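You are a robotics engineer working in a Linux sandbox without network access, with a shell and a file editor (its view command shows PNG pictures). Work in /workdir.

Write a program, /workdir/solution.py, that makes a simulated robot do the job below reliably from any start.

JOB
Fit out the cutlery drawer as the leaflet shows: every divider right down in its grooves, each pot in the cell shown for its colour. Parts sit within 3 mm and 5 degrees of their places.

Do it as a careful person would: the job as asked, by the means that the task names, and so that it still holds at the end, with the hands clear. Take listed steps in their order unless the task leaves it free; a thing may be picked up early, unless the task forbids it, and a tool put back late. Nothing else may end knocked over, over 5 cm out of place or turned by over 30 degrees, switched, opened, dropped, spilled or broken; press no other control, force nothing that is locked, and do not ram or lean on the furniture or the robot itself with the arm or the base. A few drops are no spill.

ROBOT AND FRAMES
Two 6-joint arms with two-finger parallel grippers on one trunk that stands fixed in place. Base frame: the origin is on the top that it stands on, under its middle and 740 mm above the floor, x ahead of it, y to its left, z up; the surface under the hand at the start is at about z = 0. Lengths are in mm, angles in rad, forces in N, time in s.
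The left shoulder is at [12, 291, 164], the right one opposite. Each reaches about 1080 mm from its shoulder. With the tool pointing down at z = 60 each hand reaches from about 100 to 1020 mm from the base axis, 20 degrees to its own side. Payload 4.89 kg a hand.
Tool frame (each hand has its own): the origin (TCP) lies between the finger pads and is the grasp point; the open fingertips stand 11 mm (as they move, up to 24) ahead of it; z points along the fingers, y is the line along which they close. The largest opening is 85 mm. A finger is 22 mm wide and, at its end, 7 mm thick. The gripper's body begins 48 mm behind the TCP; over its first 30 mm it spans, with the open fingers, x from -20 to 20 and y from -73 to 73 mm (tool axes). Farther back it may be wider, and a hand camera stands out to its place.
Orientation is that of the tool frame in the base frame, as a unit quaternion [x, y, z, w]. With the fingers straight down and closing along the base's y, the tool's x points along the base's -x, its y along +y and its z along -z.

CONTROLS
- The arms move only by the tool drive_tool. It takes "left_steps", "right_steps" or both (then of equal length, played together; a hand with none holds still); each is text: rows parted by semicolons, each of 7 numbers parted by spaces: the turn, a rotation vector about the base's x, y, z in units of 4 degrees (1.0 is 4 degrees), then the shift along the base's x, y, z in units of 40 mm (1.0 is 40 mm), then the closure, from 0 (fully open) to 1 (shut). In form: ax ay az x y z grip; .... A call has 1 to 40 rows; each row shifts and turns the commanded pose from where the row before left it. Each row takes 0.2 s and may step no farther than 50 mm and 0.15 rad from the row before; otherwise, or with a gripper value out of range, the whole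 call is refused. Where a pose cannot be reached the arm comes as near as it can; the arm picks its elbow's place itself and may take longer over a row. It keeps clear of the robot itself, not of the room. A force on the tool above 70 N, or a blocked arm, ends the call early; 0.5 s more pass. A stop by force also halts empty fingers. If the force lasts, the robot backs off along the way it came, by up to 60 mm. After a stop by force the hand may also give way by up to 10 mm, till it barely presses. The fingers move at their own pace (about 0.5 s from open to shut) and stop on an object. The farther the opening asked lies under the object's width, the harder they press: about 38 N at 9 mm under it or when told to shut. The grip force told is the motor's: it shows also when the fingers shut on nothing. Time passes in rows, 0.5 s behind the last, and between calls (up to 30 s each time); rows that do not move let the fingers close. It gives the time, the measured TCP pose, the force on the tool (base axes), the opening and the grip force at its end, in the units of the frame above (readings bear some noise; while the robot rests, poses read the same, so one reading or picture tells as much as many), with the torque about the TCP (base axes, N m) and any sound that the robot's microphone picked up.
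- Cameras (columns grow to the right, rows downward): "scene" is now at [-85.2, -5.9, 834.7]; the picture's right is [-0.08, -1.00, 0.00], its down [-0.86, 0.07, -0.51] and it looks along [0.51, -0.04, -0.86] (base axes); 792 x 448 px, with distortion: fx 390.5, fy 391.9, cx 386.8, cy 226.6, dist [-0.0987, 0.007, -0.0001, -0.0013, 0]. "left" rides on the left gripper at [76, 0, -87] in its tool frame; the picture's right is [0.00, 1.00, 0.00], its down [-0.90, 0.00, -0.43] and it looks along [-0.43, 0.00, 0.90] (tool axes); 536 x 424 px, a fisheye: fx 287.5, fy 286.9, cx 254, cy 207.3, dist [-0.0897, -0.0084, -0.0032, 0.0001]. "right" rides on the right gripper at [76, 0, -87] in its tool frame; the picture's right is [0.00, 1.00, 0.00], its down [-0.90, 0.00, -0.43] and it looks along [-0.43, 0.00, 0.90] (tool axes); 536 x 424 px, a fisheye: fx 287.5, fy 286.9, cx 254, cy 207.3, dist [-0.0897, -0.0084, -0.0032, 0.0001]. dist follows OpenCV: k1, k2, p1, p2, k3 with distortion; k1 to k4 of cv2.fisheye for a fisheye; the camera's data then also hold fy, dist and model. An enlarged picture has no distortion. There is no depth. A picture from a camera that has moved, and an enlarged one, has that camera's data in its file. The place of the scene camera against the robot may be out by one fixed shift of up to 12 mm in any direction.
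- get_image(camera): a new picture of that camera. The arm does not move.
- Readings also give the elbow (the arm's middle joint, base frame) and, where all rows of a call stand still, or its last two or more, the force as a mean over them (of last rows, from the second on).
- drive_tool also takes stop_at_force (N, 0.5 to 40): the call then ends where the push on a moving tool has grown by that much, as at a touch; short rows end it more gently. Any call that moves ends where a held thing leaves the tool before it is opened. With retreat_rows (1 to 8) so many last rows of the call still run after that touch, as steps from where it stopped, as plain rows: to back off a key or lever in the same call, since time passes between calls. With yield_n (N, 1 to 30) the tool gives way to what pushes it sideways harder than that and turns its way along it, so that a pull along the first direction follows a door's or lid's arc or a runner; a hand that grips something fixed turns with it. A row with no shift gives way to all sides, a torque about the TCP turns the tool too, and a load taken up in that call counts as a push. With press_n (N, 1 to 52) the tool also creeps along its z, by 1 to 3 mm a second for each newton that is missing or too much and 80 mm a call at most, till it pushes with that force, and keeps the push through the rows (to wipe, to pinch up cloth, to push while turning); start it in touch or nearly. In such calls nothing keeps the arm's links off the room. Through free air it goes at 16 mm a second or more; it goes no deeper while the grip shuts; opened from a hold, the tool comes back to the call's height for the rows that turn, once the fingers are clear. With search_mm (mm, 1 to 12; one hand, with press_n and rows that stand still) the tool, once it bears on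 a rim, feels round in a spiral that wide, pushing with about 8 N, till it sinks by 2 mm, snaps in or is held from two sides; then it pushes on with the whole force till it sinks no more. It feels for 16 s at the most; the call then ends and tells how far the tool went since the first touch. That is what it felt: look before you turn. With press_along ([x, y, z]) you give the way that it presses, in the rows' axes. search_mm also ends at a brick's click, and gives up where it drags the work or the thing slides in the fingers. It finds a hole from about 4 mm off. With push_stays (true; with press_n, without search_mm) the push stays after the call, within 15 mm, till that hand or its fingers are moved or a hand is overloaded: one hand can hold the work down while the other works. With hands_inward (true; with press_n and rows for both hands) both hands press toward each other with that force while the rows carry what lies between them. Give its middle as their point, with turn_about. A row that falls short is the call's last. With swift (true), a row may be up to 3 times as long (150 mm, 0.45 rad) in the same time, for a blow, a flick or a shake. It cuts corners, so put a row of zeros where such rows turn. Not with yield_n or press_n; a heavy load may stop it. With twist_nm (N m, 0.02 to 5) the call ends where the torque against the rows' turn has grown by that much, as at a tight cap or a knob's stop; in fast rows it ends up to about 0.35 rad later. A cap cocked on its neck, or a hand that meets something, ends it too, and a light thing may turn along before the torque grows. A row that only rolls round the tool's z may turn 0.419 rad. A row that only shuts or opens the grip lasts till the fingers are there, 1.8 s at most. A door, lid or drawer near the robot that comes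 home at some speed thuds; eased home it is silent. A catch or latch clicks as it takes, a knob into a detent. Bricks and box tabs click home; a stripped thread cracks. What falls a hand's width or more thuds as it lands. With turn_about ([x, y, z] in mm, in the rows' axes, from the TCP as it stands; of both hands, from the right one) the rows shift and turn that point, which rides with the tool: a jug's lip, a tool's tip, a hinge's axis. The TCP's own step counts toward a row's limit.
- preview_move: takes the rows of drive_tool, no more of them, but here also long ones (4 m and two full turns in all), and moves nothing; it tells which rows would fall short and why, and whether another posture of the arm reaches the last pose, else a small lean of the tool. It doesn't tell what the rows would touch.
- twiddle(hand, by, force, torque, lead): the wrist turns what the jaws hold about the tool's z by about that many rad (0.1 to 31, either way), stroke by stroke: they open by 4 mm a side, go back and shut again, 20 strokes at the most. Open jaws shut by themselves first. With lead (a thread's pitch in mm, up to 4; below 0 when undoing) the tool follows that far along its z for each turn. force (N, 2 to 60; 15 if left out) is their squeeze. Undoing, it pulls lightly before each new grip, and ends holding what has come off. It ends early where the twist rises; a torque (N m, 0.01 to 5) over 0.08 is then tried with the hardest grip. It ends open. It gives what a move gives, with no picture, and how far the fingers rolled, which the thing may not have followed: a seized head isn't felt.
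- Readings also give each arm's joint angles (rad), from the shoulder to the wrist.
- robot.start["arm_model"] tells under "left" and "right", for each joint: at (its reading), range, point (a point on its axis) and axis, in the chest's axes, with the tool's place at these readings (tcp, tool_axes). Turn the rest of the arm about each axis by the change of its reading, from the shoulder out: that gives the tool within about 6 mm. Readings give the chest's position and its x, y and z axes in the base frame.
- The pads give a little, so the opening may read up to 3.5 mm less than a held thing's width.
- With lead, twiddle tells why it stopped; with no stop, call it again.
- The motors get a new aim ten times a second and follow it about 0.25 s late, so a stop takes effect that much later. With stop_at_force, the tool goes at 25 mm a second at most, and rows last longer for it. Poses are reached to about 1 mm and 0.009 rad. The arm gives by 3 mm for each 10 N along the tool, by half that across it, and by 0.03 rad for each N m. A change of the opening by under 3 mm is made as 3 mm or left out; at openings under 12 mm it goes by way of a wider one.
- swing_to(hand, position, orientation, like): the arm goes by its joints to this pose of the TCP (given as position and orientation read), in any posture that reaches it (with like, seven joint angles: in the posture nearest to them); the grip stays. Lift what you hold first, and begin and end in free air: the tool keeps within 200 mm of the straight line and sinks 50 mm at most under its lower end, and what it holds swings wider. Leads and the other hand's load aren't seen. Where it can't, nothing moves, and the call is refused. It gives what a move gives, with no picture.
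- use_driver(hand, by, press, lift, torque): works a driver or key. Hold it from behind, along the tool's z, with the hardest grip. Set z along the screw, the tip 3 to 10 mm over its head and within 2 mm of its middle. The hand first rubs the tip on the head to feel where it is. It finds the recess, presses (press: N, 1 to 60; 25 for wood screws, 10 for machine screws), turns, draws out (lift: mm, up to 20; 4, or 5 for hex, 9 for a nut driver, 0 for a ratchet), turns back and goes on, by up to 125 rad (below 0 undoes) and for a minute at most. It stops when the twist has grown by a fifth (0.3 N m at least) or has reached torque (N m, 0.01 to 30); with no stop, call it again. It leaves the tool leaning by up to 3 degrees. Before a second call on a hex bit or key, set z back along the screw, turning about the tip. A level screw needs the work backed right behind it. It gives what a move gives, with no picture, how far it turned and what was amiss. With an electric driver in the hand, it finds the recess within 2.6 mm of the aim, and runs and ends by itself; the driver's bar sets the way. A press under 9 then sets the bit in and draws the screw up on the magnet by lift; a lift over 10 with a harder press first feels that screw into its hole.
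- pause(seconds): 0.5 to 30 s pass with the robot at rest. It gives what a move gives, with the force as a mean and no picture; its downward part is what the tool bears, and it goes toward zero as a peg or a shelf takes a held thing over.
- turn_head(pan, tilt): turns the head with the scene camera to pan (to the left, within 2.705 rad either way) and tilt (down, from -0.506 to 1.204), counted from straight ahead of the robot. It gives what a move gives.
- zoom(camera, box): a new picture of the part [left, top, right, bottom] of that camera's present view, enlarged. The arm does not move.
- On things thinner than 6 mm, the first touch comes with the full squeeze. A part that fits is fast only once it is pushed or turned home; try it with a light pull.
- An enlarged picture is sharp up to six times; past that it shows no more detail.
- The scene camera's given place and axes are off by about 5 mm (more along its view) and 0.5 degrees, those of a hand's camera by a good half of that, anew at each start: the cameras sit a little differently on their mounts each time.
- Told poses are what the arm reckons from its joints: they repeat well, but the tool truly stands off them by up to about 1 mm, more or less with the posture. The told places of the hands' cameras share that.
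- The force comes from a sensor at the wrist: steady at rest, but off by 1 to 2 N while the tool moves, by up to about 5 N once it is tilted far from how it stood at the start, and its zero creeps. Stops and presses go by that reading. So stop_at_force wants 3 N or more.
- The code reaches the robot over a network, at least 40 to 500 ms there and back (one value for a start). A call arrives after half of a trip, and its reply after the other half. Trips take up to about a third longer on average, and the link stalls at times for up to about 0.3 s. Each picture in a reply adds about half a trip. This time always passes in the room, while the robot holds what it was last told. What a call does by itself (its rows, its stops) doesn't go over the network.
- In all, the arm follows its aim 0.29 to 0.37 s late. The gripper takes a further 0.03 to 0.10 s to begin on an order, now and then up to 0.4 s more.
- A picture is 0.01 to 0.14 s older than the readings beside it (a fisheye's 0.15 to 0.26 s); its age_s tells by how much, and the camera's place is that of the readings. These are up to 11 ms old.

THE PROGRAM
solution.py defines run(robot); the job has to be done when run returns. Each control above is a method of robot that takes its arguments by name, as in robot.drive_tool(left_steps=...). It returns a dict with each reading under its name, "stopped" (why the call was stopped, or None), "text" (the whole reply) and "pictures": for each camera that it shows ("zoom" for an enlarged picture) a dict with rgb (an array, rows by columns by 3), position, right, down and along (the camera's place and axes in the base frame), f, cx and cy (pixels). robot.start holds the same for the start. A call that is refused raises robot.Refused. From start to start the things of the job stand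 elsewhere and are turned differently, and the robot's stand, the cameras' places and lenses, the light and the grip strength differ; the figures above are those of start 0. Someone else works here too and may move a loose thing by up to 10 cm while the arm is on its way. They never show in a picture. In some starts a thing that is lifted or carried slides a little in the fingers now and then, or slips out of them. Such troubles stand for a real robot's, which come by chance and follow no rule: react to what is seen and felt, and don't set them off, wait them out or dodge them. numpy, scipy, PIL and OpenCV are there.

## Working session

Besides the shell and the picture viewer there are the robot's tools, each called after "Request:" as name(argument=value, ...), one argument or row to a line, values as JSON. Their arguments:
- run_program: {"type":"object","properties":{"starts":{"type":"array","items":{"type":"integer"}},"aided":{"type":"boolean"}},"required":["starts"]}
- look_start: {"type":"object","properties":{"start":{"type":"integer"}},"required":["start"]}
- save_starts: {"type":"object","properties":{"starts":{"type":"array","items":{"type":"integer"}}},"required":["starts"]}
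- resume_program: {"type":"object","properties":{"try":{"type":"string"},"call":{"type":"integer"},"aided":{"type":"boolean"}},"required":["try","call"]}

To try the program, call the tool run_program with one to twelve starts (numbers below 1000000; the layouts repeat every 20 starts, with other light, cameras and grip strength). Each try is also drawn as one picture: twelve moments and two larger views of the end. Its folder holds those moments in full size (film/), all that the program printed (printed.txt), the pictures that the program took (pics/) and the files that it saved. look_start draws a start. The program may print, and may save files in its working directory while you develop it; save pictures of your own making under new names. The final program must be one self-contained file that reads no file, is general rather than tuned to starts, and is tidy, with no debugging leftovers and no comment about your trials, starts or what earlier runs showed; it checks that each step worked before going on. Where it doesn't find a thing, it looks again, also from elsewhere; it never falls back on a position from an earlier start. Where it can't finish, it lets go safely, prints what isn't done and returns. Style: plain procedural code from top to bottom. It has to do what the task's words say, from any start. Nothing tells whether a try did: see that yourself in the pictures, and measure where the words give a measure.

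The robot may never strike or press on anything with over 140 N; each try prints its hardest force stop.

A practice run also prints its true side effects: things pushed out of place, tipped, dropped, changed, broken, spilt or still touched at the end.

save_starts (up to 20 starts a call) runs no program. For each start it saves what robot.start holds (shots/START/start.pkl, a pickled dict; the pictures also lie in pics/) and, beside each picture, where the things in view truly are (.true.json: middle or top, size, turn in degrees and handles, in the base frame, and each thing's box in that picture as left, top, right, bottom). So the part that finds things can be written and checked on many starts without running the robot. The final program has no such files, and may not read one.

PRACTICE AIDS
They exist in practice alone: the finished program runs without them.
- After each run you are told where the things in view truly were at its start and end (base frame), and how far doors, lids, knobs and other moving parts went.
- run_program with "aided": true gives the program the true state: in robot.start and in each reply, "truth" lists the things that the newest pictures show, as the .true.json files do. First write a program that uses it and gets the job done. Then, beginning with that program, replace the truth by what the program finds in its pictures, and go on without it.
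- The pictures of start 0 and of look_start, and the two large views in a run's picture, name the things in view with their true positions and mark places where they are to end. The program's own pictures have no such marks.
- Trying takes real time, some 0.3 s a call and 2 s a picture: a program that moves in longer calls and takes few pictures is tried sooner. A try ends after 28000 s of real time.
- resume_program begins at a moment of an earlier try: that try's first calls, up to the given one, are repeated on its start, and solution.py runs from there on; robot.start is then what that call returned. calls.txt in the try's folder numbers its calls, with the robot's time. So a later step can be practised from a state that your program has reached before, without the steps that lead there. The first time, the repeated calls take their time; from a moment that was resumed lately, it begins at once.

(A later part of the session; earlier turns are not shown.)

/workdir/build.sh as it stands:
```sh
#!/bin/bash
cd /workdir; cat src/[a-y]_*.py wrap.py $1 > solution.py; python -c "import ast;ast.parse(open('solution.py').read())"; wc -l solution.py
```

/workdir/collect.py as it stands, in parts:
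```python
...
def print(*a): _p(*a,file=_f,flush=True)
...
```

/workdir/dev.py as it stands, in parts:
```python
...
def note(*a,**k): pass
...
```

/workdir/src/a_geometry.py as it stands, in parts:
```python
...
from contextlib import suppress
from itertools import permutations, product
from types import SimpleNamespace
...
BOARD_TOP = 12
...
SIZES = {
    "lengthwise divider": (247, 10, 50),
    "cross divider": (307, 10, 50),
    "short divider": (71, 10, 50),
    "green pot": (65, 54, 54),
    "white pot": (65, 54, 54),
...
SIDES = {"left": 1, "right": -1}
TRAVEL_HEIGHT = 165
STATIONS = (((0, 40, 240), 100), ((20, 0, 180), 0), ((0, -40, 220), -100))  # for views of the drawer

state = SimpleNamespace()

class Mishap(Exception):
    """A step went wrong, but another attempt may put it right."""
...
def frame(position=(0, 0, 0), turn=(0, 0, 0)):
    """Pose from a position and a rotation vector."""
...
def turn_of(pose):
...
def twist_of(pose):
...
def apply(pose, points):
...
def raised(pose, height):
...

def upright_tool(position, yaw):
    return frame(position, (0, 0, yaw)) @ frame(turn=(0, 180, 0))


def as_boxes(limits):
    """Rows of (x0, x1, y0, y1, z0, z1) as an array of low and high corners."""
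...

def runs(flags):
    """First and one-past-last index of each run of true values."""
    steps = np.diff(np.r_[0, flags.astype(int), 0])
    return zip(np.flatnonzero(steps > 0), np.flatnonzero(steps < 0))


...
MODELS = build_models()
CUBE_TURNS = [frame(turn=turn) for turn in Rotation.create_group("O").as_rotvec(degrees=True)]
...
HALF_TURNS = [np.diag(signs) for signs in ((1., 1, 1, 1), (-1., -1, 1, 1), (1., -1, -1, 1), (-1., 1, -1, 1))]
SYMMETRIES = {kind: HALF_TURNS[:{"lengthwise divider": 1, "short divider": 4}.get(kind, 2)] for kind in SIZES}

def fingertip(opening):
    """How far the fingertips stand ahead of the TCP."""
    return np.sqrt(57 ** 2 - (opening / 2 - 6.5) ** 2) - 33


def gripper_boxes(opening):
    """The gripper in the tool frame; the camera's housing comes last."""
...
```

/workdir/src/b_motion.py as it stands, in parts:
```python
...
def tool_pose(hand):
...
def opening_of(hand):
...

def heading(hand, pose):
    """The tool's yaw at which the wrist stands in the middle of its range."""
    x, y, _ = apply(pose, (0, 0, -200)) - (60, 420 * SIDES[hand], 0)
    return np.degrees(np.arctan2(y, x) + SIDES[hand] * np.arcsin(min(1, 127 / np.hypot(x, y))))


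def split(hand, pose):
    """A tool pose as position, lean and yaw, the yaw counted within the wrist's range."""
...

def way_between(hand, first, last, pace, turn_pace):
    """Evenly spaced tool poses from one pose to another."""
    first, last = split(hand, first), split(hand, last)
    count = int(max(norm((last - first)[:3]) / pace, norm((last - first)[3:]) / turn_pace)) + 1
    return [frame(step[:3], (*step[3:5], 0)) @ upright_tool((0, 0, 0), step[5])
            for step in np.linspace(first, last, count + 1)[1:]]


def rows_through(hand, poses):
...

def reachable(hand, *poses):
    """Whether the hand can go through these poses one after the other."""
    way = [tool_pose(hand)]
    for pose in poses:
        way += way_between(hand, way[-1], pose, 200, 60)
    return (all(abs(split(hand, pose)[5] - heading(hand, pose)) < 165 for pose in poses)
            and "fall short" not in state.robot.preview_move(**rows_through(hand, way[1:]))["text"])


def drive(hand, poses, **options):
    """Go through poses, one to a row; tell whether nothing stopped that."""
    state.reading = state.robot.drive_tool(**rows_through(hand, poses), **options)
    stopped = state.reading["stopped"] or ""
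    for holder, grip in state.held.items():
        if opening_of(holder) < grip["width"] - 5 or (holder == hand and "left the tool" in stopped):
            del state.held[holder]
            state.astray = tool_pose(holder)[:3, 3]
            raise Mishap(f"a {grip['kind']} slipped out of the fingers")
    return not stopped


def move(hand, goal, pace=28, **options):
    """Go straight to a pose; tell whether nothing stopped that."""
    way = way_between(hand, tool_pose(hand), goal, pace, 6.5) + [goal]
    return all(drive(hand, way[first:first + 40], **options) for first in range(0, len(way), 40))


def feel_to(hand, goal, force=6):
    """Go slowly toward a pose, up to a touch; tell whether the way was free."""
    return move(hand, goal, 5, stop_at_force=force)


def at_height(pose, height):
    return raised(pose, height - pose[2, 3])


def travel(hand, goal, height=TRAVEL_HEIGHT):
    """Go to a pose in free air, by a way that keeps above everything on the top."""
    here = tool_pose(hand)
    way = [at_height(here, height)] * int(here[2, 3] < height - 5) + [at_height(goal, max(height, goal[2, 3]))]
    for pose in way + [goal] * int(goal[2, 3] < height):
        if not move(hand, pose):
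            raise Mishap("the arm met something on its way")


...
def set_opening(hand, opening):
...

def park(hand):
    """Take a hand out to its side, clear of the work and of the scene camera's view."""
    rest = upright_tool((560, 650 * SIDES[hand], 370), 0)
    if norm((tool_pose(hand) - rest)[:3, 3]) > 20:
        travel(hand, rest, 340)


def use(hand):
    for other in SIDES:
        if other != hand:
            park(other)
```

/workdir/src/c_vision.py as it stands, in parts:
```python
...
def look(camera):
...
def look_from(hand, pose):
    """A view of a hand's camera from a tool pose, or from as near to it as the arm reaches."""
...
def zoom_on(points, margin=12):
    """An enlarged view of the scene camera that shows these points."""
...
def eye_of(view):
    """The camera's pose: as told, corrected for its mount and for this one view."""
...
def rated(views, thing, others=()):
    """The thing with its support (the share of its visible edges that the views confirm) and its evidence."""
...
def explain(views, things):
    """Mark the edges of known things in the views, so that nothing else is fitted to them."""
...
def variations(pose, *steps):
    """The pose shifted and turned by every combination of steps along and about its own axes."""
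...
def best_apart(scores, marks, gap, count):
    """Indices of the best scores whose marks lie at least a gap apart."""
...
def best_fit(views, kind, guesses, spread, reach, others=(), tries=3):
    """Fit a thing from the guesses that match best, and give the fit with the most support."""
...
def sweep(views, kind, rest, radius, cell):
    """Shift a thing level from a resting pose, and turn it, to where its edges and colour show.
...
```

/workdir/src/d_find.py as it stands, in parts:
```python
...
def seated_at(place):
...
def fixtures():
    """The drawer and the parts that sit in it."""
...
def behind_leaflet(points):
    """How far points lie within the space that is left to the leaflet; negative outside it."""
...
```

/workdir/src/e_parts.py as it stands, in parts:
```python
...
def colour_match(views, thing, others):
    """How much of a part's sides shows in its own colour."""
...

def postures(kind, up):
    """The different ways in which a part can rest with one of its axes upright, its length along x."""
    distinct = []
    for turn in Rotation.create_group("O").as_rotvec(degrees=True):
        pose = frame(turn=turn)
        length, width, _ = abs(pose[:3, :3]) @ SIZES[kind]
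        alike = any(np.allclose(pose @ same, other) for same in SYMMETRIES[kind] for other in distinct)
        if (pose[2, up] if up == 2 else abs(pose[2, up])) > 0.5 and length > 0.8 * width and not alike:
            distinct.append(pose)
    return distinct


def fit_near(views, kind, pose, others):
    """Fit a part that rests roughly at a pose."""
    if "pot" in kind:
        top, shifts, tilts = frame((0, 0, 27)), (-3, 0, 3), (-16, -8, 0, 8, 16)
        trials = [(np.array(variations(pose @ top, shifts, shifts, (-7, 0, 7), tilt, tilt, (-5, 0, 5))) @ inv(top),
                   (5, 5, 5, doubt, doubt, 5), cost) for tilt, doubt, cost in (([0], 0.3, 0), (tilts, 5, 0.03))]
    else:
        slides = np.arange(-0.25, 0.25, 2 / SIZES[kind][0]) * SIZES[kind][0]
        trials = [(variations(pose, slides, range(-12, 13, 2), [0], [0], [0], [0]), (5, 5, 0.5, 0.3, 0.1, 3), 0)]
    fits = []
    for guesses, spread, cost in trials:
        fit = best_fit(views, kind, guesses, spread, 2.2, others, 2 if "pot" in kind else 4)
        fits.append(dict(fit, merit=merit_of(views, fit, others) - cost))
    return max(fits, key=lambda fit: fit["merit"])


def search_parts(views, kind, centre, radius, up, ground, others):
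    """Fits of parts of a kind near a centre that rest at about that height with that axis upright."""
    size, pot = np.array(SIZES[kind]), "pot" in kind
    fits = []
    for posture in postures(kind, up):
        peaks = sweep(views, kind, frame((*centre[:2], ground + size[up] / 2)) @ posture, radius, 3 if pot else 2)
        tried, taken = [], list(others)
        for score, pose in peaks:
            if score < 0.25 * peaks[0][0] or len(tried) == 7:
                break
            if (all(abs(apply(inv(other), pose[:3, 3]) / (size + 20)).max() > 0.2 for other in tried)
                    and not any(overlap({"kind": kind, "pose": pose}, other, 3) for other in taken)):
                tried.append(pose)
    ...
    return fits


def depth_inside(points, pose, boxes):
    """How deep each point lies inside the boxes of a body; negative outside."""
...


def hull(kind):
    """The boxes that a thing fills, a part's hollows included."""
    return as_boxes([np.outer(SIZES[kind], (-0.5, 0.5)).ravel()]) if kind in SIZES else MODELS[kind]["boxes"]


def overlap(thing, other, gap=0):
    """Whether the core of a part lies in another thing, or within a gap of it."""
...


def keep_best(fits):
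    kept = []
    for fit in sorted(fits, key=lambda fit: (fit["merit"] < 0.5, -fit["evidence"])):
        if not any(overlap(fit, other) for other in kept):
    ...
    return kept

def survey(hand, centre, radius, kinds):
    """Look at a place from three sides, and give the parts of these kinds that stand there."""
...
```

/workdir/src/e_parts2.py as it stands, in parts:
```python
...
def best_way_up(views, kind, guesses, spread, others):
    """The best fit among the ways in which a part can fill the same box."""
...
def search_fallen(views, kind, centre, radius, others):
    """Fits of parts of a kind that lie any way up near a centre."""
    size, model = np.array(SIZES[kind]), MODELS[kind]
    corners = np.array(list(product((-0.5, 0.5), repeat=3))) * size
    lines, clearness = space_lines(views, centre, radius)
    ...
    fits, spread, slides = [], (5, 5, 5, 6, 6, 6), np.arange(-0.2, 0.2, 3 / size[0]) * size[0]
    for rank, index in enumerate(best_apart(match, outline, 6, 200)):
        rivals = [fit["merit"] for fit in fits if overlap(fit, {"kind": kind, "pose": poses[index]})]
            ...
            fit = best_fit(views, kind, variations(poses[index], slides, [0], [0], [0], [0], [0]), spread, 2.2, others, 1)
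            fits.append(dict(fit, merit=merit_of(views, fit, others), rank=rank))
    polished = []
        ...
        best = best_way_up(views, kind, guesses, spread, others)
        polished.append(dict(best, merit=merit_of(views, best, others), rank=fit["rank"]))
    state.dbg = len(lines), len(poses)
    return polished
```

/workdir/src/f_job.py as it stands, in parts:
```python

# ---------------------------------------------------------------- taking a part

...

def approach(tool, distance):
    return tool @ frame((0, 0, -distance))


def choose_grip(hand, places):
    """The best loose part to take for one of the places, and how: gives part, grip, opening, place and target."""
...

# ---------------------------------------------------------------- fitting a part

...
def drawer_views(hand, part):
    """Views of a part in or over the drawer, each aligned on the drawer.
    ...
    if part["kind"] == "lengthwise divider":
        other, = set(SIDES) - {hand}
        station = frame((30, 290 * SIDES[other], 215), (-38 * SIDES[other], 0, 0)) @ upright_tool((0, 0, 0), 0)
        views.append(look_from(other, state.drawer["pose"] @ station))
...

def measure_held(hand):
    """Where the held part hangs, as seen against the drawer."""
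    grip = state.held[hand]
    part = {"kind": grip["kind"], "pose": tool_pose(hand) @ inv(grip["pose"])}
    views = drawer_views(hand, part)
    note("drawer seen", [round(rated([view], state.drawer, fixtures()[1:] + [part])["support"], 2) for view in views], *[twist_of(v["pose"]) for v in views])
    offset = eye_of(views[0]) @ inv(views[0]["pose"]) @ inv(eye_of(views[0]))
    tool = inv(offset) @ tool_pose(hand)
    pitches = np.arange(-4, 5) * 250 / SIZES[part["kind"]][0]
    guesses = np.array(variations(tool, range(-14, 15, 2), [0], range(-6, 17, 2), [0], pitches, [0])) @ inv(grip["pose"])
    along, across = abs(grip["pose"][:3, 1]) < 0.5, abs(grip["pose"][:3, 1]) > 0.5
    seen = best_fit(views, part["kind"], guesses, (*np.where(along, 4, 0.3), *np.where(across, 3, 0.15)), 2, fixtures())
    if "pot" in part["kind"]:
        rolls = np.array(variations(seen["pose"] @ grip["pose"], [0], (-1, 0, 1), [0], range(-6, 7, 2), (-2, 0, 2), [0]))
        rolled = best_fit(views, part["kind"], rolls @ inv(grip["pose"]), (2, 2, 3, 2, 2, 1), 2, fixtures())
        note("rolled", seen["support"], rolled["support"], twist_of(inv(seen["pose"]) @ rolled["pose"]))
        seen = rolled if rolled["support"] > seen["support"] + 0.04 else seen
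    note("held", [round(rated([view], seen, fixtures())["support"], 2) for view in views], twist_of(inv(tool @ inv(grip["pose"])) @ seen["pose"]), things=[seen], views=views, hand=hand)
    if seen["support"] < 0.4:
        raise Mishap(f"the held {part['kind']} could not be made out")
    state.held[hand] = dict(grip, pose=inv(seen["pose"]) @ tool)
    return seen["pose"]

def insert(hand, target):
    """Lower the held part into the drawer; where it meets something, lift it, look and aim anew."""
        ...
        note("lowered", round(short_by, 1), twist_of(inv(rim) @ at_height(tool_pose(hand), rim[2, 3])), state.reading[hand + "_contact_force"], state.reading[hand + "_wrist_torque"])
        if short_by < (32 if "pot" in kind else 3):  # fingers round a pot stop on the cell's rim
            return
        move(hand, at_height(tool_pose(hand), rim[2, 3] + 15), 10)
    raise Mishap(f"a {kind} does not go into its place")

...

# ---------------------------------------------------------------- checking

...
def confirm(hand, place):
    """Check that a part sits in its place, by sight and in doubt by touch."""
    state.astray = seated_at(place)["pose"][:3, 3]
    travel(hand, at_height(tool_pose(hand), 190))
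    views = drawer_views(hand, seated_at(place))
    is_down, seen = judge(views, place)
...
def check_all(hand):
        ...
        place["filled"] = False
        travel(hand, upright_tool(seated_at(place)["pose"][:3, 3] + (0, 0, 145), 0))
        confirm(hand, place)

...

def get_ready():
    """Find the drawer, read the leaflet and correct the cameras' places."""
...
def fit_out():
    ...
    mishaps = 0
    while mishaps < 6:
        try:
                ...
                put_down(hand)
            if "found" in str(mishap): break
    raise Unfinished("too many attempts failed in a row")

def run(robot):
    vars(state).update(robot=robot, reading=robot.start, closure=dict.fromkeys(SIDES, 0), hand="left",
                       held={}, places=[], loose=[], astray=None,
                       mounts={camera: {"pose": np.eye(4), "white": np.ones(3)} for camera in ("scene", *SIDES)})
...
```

```bash
cd /workdir; cp -r src bak3; python - <<'E'
import re
def sub(path, old, new):
    s=open(path).read(); assert s.count(old)==1,(path,old,s.count(old)); open(path,'w').write(s.replace(old,new))
def cut(path, first, last, new):
    s=open(path).read(); i=s.index(first); j=s.index(last,i) if last else len(s); open(path,'w').write(s[:i]+new+s[j:])

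# ---- geometry
sub('src/a_geometry.py','''def runs(flags):''','''def points_in(boxes, count=2):
    """A grid of points through each of the boxes; with two to a side, their corners."""
    shares = np.array(list(product(np.linspace(0, 1, count), repeat=3)))
    return (boxes[:, :1] + shares * (boxes[:, 1:] - boxes[:, :1])).reshape(-1, 3)


def depth_inside(points, pose, boxes):
    """How deep each point lies inside the boxes of a body; negative outside."""
    local = apply(inv(pose), points)[:, None]
    beyond = np.maximum(boxes[:, 0] - local, local - boxes[:, 1])
    return -(norm(beyond.clip(0), axis=2) + beyond.max(2).clip(None, 0)).min(1)


def runs(flags):''')
sub('src/a_geometry.py','''def upright_tool(position, yaw):''','''def approach(tool, distance):
    return tool @ frame((0, 0, -distance))


def upright_tool(position, yaw):''')
sub('src/a_geometry.py','''def fingertip(opening):''','''def hull(kind):
    """The boxes that a thing fills, a part's hollows included."""
    return as_boxes([np.outer(SIZES[kind], (-0.5, 0.5)).ravel()]) if kind in SIZES else MODELS[kind]["boxes"]


def fingertip(opening):''')
cut('src/e_parts.py','def depth_inside(','def overlap(','')

# ---- motion
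cut('src/b_motion.py','def reachable(','def at_height(','''def reachable(hand, *poses):
    """Whether the hand can go through these poses one after the other."""
    way = [tool_pose(hand)]
    for pose in poses:
        way += way_between(hand, way[-1], pose, 200, 60)
    with suppress(state.robot.Refused):
        return (all(abs(wrist_turn(hand, pose)) < 165 for pose in poses)
                and "fall short" not in state.robot.preview_move(**rows_through(hand, way[1:]))["text"])
    return False


def drive(hand, poses, **options):
    """Go through poses, one to a row; tell whether nothing stopped that."""
    start = tool_pose(hand)
    state.reading = state.robot.drive_tool(**rows_through(hand, poses), **options)
    stopped = state.reading["stopped"] or ""
    for holder, grip in state.held.items():
        if opening_of(holder) < grip["width"] - 5 or (holder == hand and "left the tool" in stopped):
            back = (start - tool_pose(hand))[:3, 3] * (holder == hand)
            state.astray = held_part(holder)["pose"][:3, 3] + back * 70 / max(70, norm(back))  # the loss is felt late
            del state.held[holder]
            raise Mishap(f"a {grip['kind']} slipped out of the fingers")
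    return not stopped


def move(hand, goal, pace=28, **options):
    """Go straight to a pose; tell whether nothing stopped that."""
    way = way_between(hand, tool_pose(hand), goal, pace, 6.5) + [goal]
    return all(drive(hand, way[first:first + 40], **options) for first in range(0, len(way), 40))


def feel_to(hand, goal, force=6, pace=5):
    """Go slowly toward a pose, up to a touch; tell whether the way was free."""
    return move(hand, goal, pace, stop_at_force=force)


''')
sub('src/b_motion.py','''def way_between(''','''def wrist_turn(hand, pose):
    return split(hand, pose)[5] - heading(hand, pose)


def way_between(''')
sub('src/b_motion.py','''def heading(''','''def other_hand(hand):
    return "right" if hand == "left" else "left"


def held_part(hand):
    grip = state.held[hand]
    return {"kind": grip["kind"], "pose": tool_pose(hand) @ inv(grip["pose"])}


def heading(''')
sub('src/b_motion.py','''    here = tool_pose(hand)
    way = [at''','''    here = tool_pose(hand)
    if grip := state.held.get(hand):
        corners = apply(inv(grip["pose"]), points_in(hull(grip["kind"])))
        height = max(height, *[115 - min(corners @ pose[2, :3]) for pose in [here, *way_between(hand, here, goal, 200, 20)]])
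    way = [at''')
cut('src/b_motion.py','def park(',None,'''def park(hand):
    """Take a hand out to its side, clear of the work and of the scene camera's view."""
    rest = upright_tool((560, 650 * SIDES[hand], 370), 0)
    if norm((tool_pose(hand) - rest)[:3, 3]) > 20:
        if tool_pose(hand)[2, 2] > -0.95:
            move(hand, approach(tool_pose(hand), 90))
        travel(hand, rest, 340)


def use(hand):
    """Clear the room for a hand."""
    state.hand = hand
    park(other_hand(hand))
''')

# ---- survey
cut('src/e_parts.py','def survey(',None,'')
s=open('src/e_parts.py').read().rstrip('\n')+'\n'; open('src/e_parts.py','w').write(s)
sub('src/e_parts2.py','for rank, index in enumerate(best_apart(match, outline, 6, 200)):','for index in best_apart(match, outline, 6, 200):')
sub('src/e_parts2.py',', rank=rank))','))')
sub('src/e_parts2.py',''', rank=fit["rank"]))
    state.dbg = len(lines), len(poses)
''','''))
''')
sub('src/e_parts2.py','corners = np.array(list(product((-0.5, 0.5), repeat=3))) * size','corners = points_in(hull(kind))')
open('src/e_parts2.py','a').write('''

def hands_for(point):
    """Both hands, first the one on whose side of the drawer a point lies."""
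    return sorted(SIDES, key=lambda hand: SIDES[hand] * (state.drawer["pose"][1, 3] - point[1]))


def best_merit(fits, kinds):
    return max((fit["merit"] for fit in fits if fit["kind"] in kinds), default=0)


def survey(centre, kinds, wanted, thorough):
    """Look at a spot from three sides, and fit the parts of these kinds that stand there.

    In a thorough look, or where no wanted part stands, wanted parts are also sought lying any way up.
    """
    hand = hands_for(centre)[0]
    use(hand)
    set_opening(hand, 85)
    yaws = (-115, 0, 115) if split(hand, tool_pose(hand))[5] < 0 else (115, 0, -115)
    views = [look_from(hand, frame((*centre[:2], 0), (0, 0, yaw)) @ upright_tool((-25, 0, 240), 0)) for yaw in yaws]
    explain(views, fixtures())
    fits = [fit for kind in kinds for fit in search_standing(views, kind, centre, 200, fixtures())]
    if thorough or best_merit(fits, wanted) < SURE:
        park(hand)
        views.append(zoom_on(np.r_[centre[:2], 0] + list(product((-200, 200), (-200, 200), (0, 80)))))
        explain(views[-1:], fixtures())
        fits += [fit for kind in wanted for fit in search_fallen(views, kind, centre, 190, fixtures())]
    for fit in fits:
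        fit["pose"] = max((fit["pose"] @ same for same in SYMMETRIES[fit["kind"]]), key=lambda pose: round(pose[2, 2], 3))
        fit["merit"] -= 0.07 * sum(norm(failed["part"]["pose"][:3, 3] - fit["pose"][:3, 3]) < 12 for failed in state.failed)
    note("survey", centre, thorough, things=keep_best(fits), views=views)
    return fits


def find_loose(wanted):
    """Search for parts of the wanted kinds: where one went astray, beside the drawer, then all round it."""
    missing = [place["kind"] for place in state.places if not place["filled"]]
    is_long = SIZES[wanted[0]][0] > 100
    kinds = [kind for kind in SIZES if kind in missing and (SIZES[kind][0] > 100) == is_long]
    side = 1 if is_long else -1
    zones = [(-10, 285 * side), (80, 400 * side), (0, 0), (-200, 250 * side), (-10, -285 * side), (-200, -250 * side)]
    spots = [(state.astray, True)] * (state.astray is not None)
    spots += [(apply(state.drawer["pose"], (x, y, 0)), False) for x, y in zones]
    fits = []
    for centre, thorough in spots:
        fits = keep_best(fits + survey(centre, kinds, wanted, thorough))
        if best_merit(fits, wanted) >= SURE:
            break
    state.loose, state.astray = [], None
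    for fit in fits:
        surplus = [part["kind"] for part in state.loose].count(fit["kind"]) >= missing.count(fit["kind"])
        state.loose += [fit] * int(fit["merit"] > (0.65 if surplus else LIKELY))
    if not best_merit(state.loose, wanted):
        raise Mishap(f"no {' or '.join(wanted)} was found")
''')
sub('src/a_geometry.py','''state = SimpleNamespace()''','''LIKELY, SURE = 0.5, 0.58  # merits of a fit, which run from 0 to 1

state = SimpleNamespace()''')
sub('src/a_geometry.py','''of the drawer

LIKELY''','''of the drawer
LIKELY''')
cut('src/e_parts.py','def postures(','def fit_near(','')
cut('src/e_parts.py','def search_parts(','def overlap(','''def search_standing(views, kind, centre, radius, others):
    """Fits of parts of a kind that stand upright near a centre, on the board or, if pots, also beside it."""
    size, pot = np.array(SIZES[kind]), "pot" in kind
    rest = frame((*centre[:2], size[2] / 2 + (7 if pot else BOARD_TOP)))
    fits, tried, taken = [], [], list(others)
    for posture in [rest @ half_turn for half_turn in HALF_TURNS[:2 if len(SYMMETRIES[kind]) == 1 else 1]]:
        peaks = sweep(views, kind, posture, radius, 3 if pot else 2)
        tried, taken = [], list(others)
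        for score, pose in peaks:
            if score < 0.25 * peaks[0][0] or len(tried) == 7:
                break
            if (all(abs(apply(inv(other), pose[:3, 3]) / (size + 20)).max() > 0.2 for other in tried)
                    and not any(overlap({"kind": kind, "pose": pose}, other, 3) for other in taken)):
                tried.append(pose)
                fits.append(fit_near(views, kind, pose, others))
                taken += [fits[-1]] * int(fits[-1]["merit"] > 0.52)
    return fits


''')
sub('src/e_parts.py','''    fits, tried, taken = [], [], list(others)
''','''    fits = []
''')
sub('src/e_parts.py','fit["merit"] < 0.5','fit["merit"] < LIKELY')
E
python - <<'E'
exec(open('/workdir/bak3/a_geometry.py').read()); s=open('/workdir/bak3/e_parts.py').read(); exec(s[s.index('def postures'):s.index('def fit_near')])
for k in SIZES: print(k,[turn_of(p).round().tolist() for p in postures(k,2)])
E
cd /workdir; grep -h -A8 "survey" runs/021*/log.txt | grep merit | sed 's/.*\(lengt\|cross\|short\|green\|white\).*merit \([0-9.]*\) err \[\(.*\)\].*/\1 \2 \3/' | awk '{e=sqrt($3*$3+$4*$4+$5*$5); if (e<6) print $1,$2}' | sort | awk '{a[$1]=a[$1]" "$2} END{for(k in a) print k,a[k]}'
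```

```text
lengthwise divider [[0.0, 0.0, 180.0], [0.0, 0.0, 0.0]]
cross divider [[0.0, 0.0, 180.0]]
short divider [[0.0, 0.0, 180.0]]
green pot [[0.0, 0.0, 180.0], [0.0, 0.0, 90.0]]
white pot [[0.0, 0.0, 180.0], [0.0, 0.0, 90.0]]
lengt  0.67 0.67 0.68 0.68 0.68 0.69 0.69 0.70 0.70 0.70 0.70 0.70 0.70 0.70 0.71 0.71 0.72 0.72 0.72 0.72 0.72 0.72 0.72 0.72 0.73 0.73 0.73 0.73 0.73 0.74 0.74 0.74 0.74 0.74 0.75 0.75 0.75 0.75 0.75 0.76 0.76 0.76 0.76 0.76 0.76 0.76 0.76 0.77 0.77 0.77 0.77 0.77 0.77 0.77 0.78 0.78 0.78 0.78 0.78 0.78 0.79 0.79 0.79 0.79 0.80 0.80
cross  0.65 0.66 0.69 0.70 0.70 0.70 0.70 0.71 0.71 0.72 0.72 0.72 0.72 0.74 0.74 0.74 0.75 0.76
white  0.56 0.58 0.58 0.61 0.63 0.63 0.64 0.64 0.65 0.65 0.66 0.67 0.68 0.68 0.69 0.69 0.70 0.70 0.70 0.72 0.73 0.74 0.75 0.75 0.75 0.76 0.76 0.80 0.80
short  0.61 0.66 0.66 0.67 0.68 0.68 0.68 0.69 0.70 0.70 0.71 0.71 0.71 0.72 0.72 0.72 0.72 0.73 0.74 0.75 0.75 0.75 0.75 0.75 0.76 0.76 0.77 0.77 0.77 0.78
green  0.46 0.55 0.58 0.60 0.61 0.61 0.62 0.62 0.63 0.63 0.63 0.63 0.64 0.65 0.65 0.66 0.66 0.66 0.66 0.66 0.67 0.67 0.69 0.71 0.71 0.71 0.72 0.77 0.78
```

```bash
cd /workdir; python - <<'E'
def sub(path, old, new):
    s=open(path).read(); assert s.count(old)==1,(path,old,s.count(old)); open(path,'w').write(s.replace(old,new))
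def cut(path, first, last, new):
    s=open(path).read(); i=s.index(first); j=s.index(last,i) if last else len(s); open(path,'w').write(s[:i]+new+s[j:])
F='src/f_job.py'
cut(F,'# ---------------------------------------------------------------- taking a part','# ---------------------------------------------------------------- fitting a part','''# ---------------------------------------------------------------- choosing a grip

def seating_grips(kind):
    """Ways to hold a part for seating it: the tool's pose in the part's frame, the width held and a cost."""
    length, width, height = SIZES[kind]
    ways = [(0, width, 0), (180, width, 0)] + [(90, length, 0.5), (-90, length, 0.5)] * ("pot" in kind)
    shifts = {"cross divider": (-30, 30), "lengthwise divider": (0, 15, -15)}.get(kind, (0, -10, 10))
    depths = (20, 13) if "pot" in kind else (30, 22, 14, 7)
    leans = (0, -15, 15) if length > 100 else (0, -15, 15, -28, 28, -40, 40)
    return [{"kind": kind, "width": across,
             "cost": cost + abs(lean) / 8 + abs(shift) / 20 + (depths[0] - depth) / 8,
             "pose": frame((0, 0, height / 2 - depth), (0, 0, yaw))
             @ frame((shift, 0, 0), (0, 180 + lean, 0)) @ frame((0, 0, -fingertip(across)))}
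            for (yaw, across, cost), shift, depth, lean in product(ways, shifts, depths, leans)]


def other_grips(part):
    """Ways to pick up a part by any two opposite faces; they cost more where the pads hold less."""
    kind = part["kind"]
    pad = np.array(list(product(np.linspace(-9, 9, 4), [0], np.arange(-29, 0, 2))))
    palm = np.array(list(product(range(-20, 21, 10), [0], [-48])))
    grips = []
    for turn in CUBE_TURNS:
        half = abs(turn[:3, :3].T) @ SIZES[kind] / 2
        if half[1] > 38 or (part["pose"] @ turn)[2, 2] > -0.3:
            continue
        on_opening = ("pot" in kind) * abs(turn[:3, 1]) @ (0, 1, 4)
        shifts = np.linspace(-1, 1, 2 * int(half[0] / 12) + 1) * (half[0] - 9)
        depths = [depth for depth in (5, 8.5, 14, 22, 30) if depth < 2 * half[2]]
        for shift, depth, lean in product(shifts, depths, range(-45, 46, 15)):
            tip = frame((shift, 0, depth - half[2]), (0, lean, 0))
            held = apply(tip, pad)[(abs(apply(tip, pad)) < half).all(1)]
            slant = np.degrees(np.arccos(-(part["pose"] @ turn @ tip)[2, 2].clip(-1, 1)))
            if len(held) >= 8 and slant < 55 and not (abs(apply(tip, palm)) < half).all(1).any():
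                lever = norm((part["pose"] @ turn)[:2, :3] @ held.mean(0))
                grips.append({"kind": kind, "width": 2 * half[1],
                              "cost": 4 + 24 / len(held) + (lever / 45) ** 2 + slant / 25 + on_opening,
                              "pose": turn @ tip @ frame((0, 0, -fingertip(2 * half[1])))})
    return grips


def around(part):
    """All known things but this part."""
    return fixtures() + [other for other in state.loose if other is not part]


def clearance(tool, openings, things, ground=BOARD_TOP):
    """The least gap between the gripper, at a pose and at these openings, and the things or the ground."""
    boxes = np.vstack([gripper_boxes(opening) for opening in openings])
    points = np.vstack([apply(thing["pose"], MODELS[thing["kind"]]["middles"]) for thing in things])
    points = points[norm(points - tool[:3, 3], axis=1) < 150]
    corners = apply(tool, points_in(boxes))
    corners = corners[corners[:, 2] < 170]
    depths = [depth_inside(points, tool, boxes), ground - corners[:, 2], behind_leaflet(corners)]
    depths += [depth_inside(corners, thing["pose"], hull(thing["kind"])) for thing in things]
    return -np.concatenate(depths).max(initial=-30)


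def pick_options(part):
    """The best grips that have room at a part, each with the opening to come with and a cost."""
    ground = min(BOARD_TOP, apply(part["pose"], points_in(hull(part["kind"])))[:, 2].min()) - 1
    options = []
    for grip in sorted(seating_grips(part["kind"]) + other_grips(part), key=lambda grip: grip["cost"]):
        tool = part["pose"] @ grip["pose"]
        if tool[2, 2] > -0.55 or sum(option["cost"] < grip["cost"] for option in options) > 24:
            continue
        costs = {}
        for opening in np.minimum(85, grip["width"] + np.array([18, 10, 4])):
            gap = clearance(tool, (opening, grip["width"]), around(part), ground)
            if gap > 0:
                costs[opening] = 12 / (opening - grip["width"]) + max(0, 4 - gap) / 2
            if gap > 4:
                break
        if costs:
            opening = min(costs, key=costs.get)
            failures = sum(abs(twist_of(inv(tool) @ failed["tool"])).max() < 12 for failed in state.failed)
            options.append({"part": part, "grip": grip, "tool": tool, "opening": opening,
                            "cost": grip["cost"] + costs[opening] + 3 * failures})
    return options


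def seat_target(hand, grip, place, way=()):
    """The pose in the drawer at which a hand, after that way, can seat a part in this grip; None if it can't."""
    kind, start = grip["kind"], split(hand, [tool_pose(hand), *way][-1])[5]
    targets = [place["pose"] @ same for same in SYMMETRIES[kind][:2]]
    seats = [(target, state.drawer["pose"] @ target @ grip["pose"]) for target in targets]
    for target, tool in sorted(seats, key=lambda seat: abs(split(hand, seat[1])[5] - start)):
        if (tool[2, 2] < -0.7 and clearance(raised(tool, POT_FALL * ("pot" in kind)), [grip["width"] + 8], fixtures()) > 1
                and reachable(hand, *way, raised(tool, 80), tool)):
            return target
    return None


def gripper_gap(*grips):
    """The least gap between two grippers at one part while they come, shut, open and go."""
    bodies = []
    for grip in grips:
        boxes = np.vstack([gripper_boxes(grip["width"] + play) for play in (0, 18)])
        bodies.append((grip["pose"], points_in(boxes, 4), boxes - [(0, 0, 120), (0, 0, 0)]))
    return -max(depth_inside(apply(pose, points), other, swept).max()
                for (pose, points, _), (other, _, swept) in permutations(bodies))


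def plan_handover(giver, grip, place, way=()):
    """How the other hand can take over a part so as to seat it: both grips and the part's pose as they meet."""
    kind, taker, plans = grip["kind"], other_hand(giver), []
    for same, second in product(SYMMETRIES[kind], seating_grips(kind)):
        first = dict(grip, pose=same @ grip["pose"])
        angle = np.degrees(np.arccos(np.clip(first["pose"][:3, 2] @ second["pose"][:3, 2], -1, 1)))
        plans += [(second["cost"] + max(0, angle - 100) / 20, first, second)] * int(angle > 55)
    roomy = (plan for plan in sorted(plans, key=lambda plan: plan[0]) if gripper_gap(*plan[1:]) > 6)
    for (_, first, second), pitch in product(islice(roomy, 6), (15, 45)):
        ways = first["pose"][:3, 2], second["pose"][:3, 2]
        down = ways[0] + ways[1] - 0.05 * second["pose"][:3, 0]
        meeting = frame((*state.drawer["pose"][:2, 3], 220), (0, -pitch, 0))
        meeting[:3, :3] @= Rotation.align_vectors([(0, SIDES[taker], 0), (0, 0, -1)], [ways[0] - ways[1], down],
                                                  (np.inf, 1))[0].as_matrix()
        tool = meeting @ second["pose"]
        if (reachable(giver, *way, meeting @ first["pose"])
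                and seat_target(taker, second, place, (approach(tool, 110), tool)) is not None):
            return first, second, meeting
    return None


def choose_pick(parts, places):
    """The hand, the option and the place for the best way to get one of these parts seated; None if there is none."""
    options = [option for part in parts for option in pick_options(part)]
    for hand in hands_for(parts[0]["pose"][:3, 3]):
        use(hand)
        for option in sorted(options, key=lambda option: option["cost"] + abs(wrist_turn(hand, option["tool"])) / 300
                             - 3 * option["part"]["merit"])[:30]:
            grip, tool = option["grip"], option["tool"]
            place = next(place for place in places if place["kind"] == grip["kind"])
            way = (approach(tool, 95), tool, at_height(tool, TRAVEL_HEIGHT))
            if reachable(hand, *way) and (seat_target(hand, grip, place, way) is not None
                                          or grip["cost"] > 4 and plan_handover(hand, grip, place, way)):
                note("grip", round(option["cost"], 1), hand, grip["width"], option["opening"], twist_of(inv(upright_tool((0, 0, 0), 0)) @ grip["pose"]), things=[option["part"]])
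                return hand, option, place
    return None


# ---------------------------------------------------------------- taking a part

def close_on(hand, tool, grip):
    """Bring the open fingers to a pose and shut them on a part there."""
    kind, opening = grip["kind"], opening_of(hand)
    if feel_to(hand, approach(tool, 50), 8, 10):
        feel_to(hand, tool, 5, 3)
    if norm((tool - tool_pose(hand))[:3, 3]) > 3.5:
        move(hand, approach(tool_pose(hand), 50))
        raise Mishap(f"the fingers met something beside a {kind}")
    set_opening(hand, grip["width"] - (4 if "pot" in kind else 10))
    if abs(opening_of(hand) - grip["width"]) > 2.5:
        note("width", opening_of(hand))
        set_opening(hand, opening)
        move(hand, approach(tool, 60))
        raise Mishap(f"the fingers did not close on a {kind}")


def take(hand, option):
    """Check from close by that a part is where it was seen, grip it and lift it."""
    part, grip = option["part"], option["grip"]
    kind, others, upness = part["kind"], around(part), abs(part["pose"][2, :3])
    state.astray = part["pose"][:3, 3]
    state.failed.append(option)
    travel(hand, approach(option["tool"], 95))
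    set_opening(hand, option["opening"])
    view = look(hand)
    guesses = [frame((x, y, 0)) @ part["pose"] for x, y in product(range(-6, 7, 2), repeat=2)]
    seen = best_fit([view], kind, guesses, (*(2 - 1.5 * upness), *(0.4 + 1.6 * upness)), 2, others, 2)
    note("close look", colour_match([view], seen, others), twist_of(inv(part["pose"]) @ seen["pose"]), things=[seen], views=[view])
    if seen["support"] < 0.45 or colour_match([view], seen, others) < 0.6:
        raise Mishap(f"a {kind} is no longer where it was seen")
    close_on(hand, seen["pose"] @ grip["pose"], grip)
    state.failed.pop()
    state.held[hand] = dict(grip, origin=seen["pose"])
    state.loose = [other for other in state.loose if other is not part]
    if not feel_to(hand, raised(tool_pose(hand), 25), 20):
        state.failed.append(option)
        release(hand)
        raise Mishap(f"a {kind} is stuck")
    state.astray = None


def release(hand):
    grip = state.held.pop(hand)
    set_opening(hand, grip["width"] + 14)
    move(hand, approach(tool_pose(hand), 50), 15)


def put_down(hand):
    """Set the held part down where it was taken, or else where the hand is."""
    grip = state.held[hand]
    with suppress(Mishap):
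        use(hand)
        travel(hand, raised(grip["origin"] @ grip["pose"], 60))
    with suppress(Mishap):
        if hand in state.held:
            feel_to(hand, at_height(tool_pose(hand), 15))
            release(hand)


def slid_poses(tool, grip):
    """Poses of a held part that has slid or swung between the pads, and how far a fit may stray from them."""
    pitches = np.arange(-4, 5) * 250 / SIZES[grip["kind"]][0]
    guesses = np.array(variations(tool, range(-14, 15, 2), [0], range(-6, 17, 2), [0], pitches, [0])) @ inv(grip["pose"])
    across = abs(grip["pose"][:3, 1]) > 0.5
    return guesses, np.r_[np.where(across, 0.3, 4), np.where(across, 3, 0.15)]


def hand_over(giver, place):
    """Pass the held part to the other hand, unless a close look calls for another plan; give who holds it."""
    kind, taker = place["kind"], other_hand(giver)
    plan = plan_handover(giver, state.held[giver], place)
    if not plan:
        raise Mishap(f"a {kind} cannot be passed to the other hand")
    first, second, meeting = plan
    state.held[giver] = first
    travel(giver, meeting @ first["pose"])
    set_opening(taker, second["width"] + 18)
    travel(taker, approach(meeting @ second["pose"], 110))
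    views = [look(giver), look(taker), zoom_on(apply(meeting, points_in(hull(kind))), 25)]
    guesses, spread = slid_poses(tool_pose(giver), first)
    seen = best_way_up(views, kind, guesses, spread + 1.5, [])
    note("meeting", twist_of(inv(meeting) @ seen["pose"]), twist_of(first["pose"]), twist_of(second["pose"]), things=[seen], views=views)
    if seen["support"] < 0.4:
        raise Mishap(f"the held {kind} could not be made out")
    origin = first["origin"] @ first["pose"] @ inv(tool_pose(giver)) @ seen["pose"]
    state.held[giver] = dict(first, pose=inv(seen["pose"]) @ tool_pose(giver), origin=origin)
    tool = seen["pose"] @ second["pose"]
    if norm(turn_of(inv(meeting) @ seen["pose"])) > 30 or gripper_gap(state.held[giver], second) < 3:
        use(giver)
        return giver
    close_on(taker, tool, second)
    upright = frame(origin[:3, 3] * (1, 1, 0) + (0, 0, 45), (0, 0, turn_of(seated_at(place)["pose"])[2]))
    state.held[taker] = dict(second, origin=upright)
    release(giver)
    use(taker)
    note("handed", kind, views=[look("scene")])
    return taker


def drag_clear(part):
    """With the fingertips on its top, slide a part that leaves the fingers no room to where it has more."""
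    def gaps(points):
        return np.min([-depth_inside(points, other["pose"], hull(other["kind"])) for other in around(part)], axis=0)

    pose, size = part["pose"], np.array(SIZES[part["kind"]])
    body = apply(pose, points_in(hull(part["kind"]) * 0.96, 7)) + (0, 0, 2)
    above = body * (1, 1, 0) + (0, 0, body[:, 2].max() + 20)
    shifts = [apply(frame(turn=(0, 0, yaw)), (length, 0, 0)) for yaw in range(0, 360, 10) for length in (15, 30, 45)]
    shifts = [shift for shift in shifts if behind_leaflet(body + shift).max() < 0
              and min(gaps(body + share * shift).min() for share in (0.3, 0.6, 1)) > min(0, gaps(body).min()) - 1.5]
    shift = max(shifts or [np.array([-15, 0, 0])], key=lambda shift: np.sqrt(gaps(above + shift).clip(0, 35)).mean())
    up = abs(pose[2, :3]).argmax()
    spots = np.array(list(product((0, -0.25, 0.25), repeat=3)))
    spots[:, up] = 0.5 * np.sign(pose[2, up])
    tools = [upright_tool(top + (0, 0, fingertip(0)), yaw)
             for top in apply(pose, spots * size) for yaw in np.degrees(np.arctan2(pose[1, 0], pose[0, 0])) + np.arange(0, 360, 45)]
    hand = hands_for(pose[:3, 3])[0]
    use(hand)
    state.astray = pose[:3, 3]
    for tool in sorted(tools, key=lambda tool: -min(5, *[clearance(frame(share * shift) @ tool, [0], around(part)) for share in (0, 1)])):
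        if reachable(hand, raised(tool, 70), tool):
            note("drag", shift, clearance(tool, [0], around(part)), things=[part])
            set_opening(hand, 0)
            travel(hand, raised(tool, 70))
            if not feel_to(hand, raised(tool, -6), 5, 3):
                move(hand, frame(shift) @ tool_pose(hand), 3, press_n=7)
            move(hand, raised(tool_pose(hand), 70))
            return


''')
cut(F,'def measure_held(','def insert(','''def measure_held(hand):
    """Where the held part hangs, as seen against the drawer."""
    grip, part = state.held[hand], held_part(hand)
    views = drawer_views(hand, part)
    note("drawer seen", [round(rated([view], state.drawer, fixtures()[1:] + [part])["support"], 2) for view in views], *[twist_of(v["pose"]) for v in views])
    offset = eye_of(views[0]) @ inv(views[0]["pose"]) @ inv(eye_of(views[0]))
    tool = inv(offset) @ tool_pose(hand)
    seen = best_fit(views, part["kind"], *slid_poses(tool, grip), 2, fixtures())
    if "pot" in part["kind"]:
        rolls = np.array(variations(seen["pose"] @ grip["pose"], [0], (-1, 0, 1), [0], range(-6, 7, 2), (-2, 0, 2), [0]))
        rolled = best_fit(views, part["kind"], rolls @ inv(grip["pose"]), (2, 2, 3, 2, 2, 1), 2, fixtures())
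        note("rolled", seen["support"], rolled["support"], twist_of(inv(seen["pose"]) @ rolled["pose"]))
        seen = rolled if rolled["support"] > seen["support"] + 0.04 else seen
    note("held", [round(rated([view], seen, fixtures())["support"], 2) for view in views], twist_of(inv(tool @ inv(grip["pose"])) @ seen["pose"]), things=[seen], views=views, hand=hand)
    if seen["support"] < 0.4:
        raise Mishap(f"the held {part['kind']} could not be made out")
    state.held[hand] = dict(grip, pose=inv(seen["pose"]) @ tool)
    return seen["pose"]


''')
cut(F,'''    raise Mishap(f"a {kind} does not go into its place")''','# ---------------------------------------------------------------- checking','''    state.astray = seat[:3, 3]
    raise Mishap(f"a {kind} does not go into its place")


''')
sub(F,'if short_by < (32 if "pot" in kind else 3):  # fingers round a pot stop on the cell\'s rim','if short_by < (POT_FALL if "pot" in kind else 3):')
sub(F,'''        other, = set(SIDES) - {hand}
''','''        other = other_hand(hand)
''')
sub(F,'''    travel(hand, at_height(tool_pose(hand), 190))
''','''    travel(hand, upright_tool(state.astray + (0, 0, 145), split(hand, tool_pose(hand))[5]))
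''')
sub(F,'''        travel(hand, upright_tool(seated_at(place)["pose"][:3, 3] + (0, 0, 145), 0))
''','')
cut(F,'def find_loose(','def get_ready(','''def in_the_way(part):
    """Whether a loose part lies in or on the drawer, or aslant on something else."""
    corners = apply(inv(state.drawer["pose"]) @ part["pose"], points_in(hull(part["kind"]), 5))
    return (abs(corners[:, :2]) < (125, 155)).all(1).any() or abs(part["pose"][2, :3]).max() < 0.92


def fill_one(places):
    """Take one part to one of these places."""
    wanted = sorted({place["kind"] for place in places})
    if not best_merit(state.loose, wanted):
        find_loose(wanted)
    parts = [part for part in state.loose if part["kind"] in wanted]
    parts = [part for part in parts if in_the_way(part)] or parts
    choice = choose_pick(parts, places)
    if not choice:
        drag_clear(parts[0])
        raise Mishap(f"a {parts[0]['kind']} left the fingers no room")
    hand, option, place = choice
    take(hand, option)
    for _ in range(4):
        target = seat_target(hand, state.held[hand], place)
        if target is not None:
            insert(hand, target)
            release(hand)
            confirm(hand, place)
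            return
        hand = hand_over(hand, place)
    raise Mishap(f"a {place['kind']} could not be turned upright")


''')
sub(F,'mishaps < 6','mishaps < 8')
sub(F,'''            if "found" in str(mishap): break
''','')
sub(F,'held={}, places=[], loose=[], astray=None,','held={}, places=[], loose=[], failed=[], astray=None,')
sub('src/a_geometry.py','from itertools import permutations, product','from itertools import islice, permutations, product')
sub('src/a_geometry.py','''LIKELY, SURE''','''POT_FALL = 32  # the fingers round a pot stop on its cell's rim, so it sinks the rest of the way by itself
LIKELY, SURE''')
E
python -c "import scipy,numpy,sys;print(scipy.__version__,numpy.__version__,sys.version)"; ./build.sh
```

```text
1.16.1 2.3.5 3.13.15 (main, Aug  5 2026, 12:25:43) [GCC 15.3.0]
1517 solution.py
```

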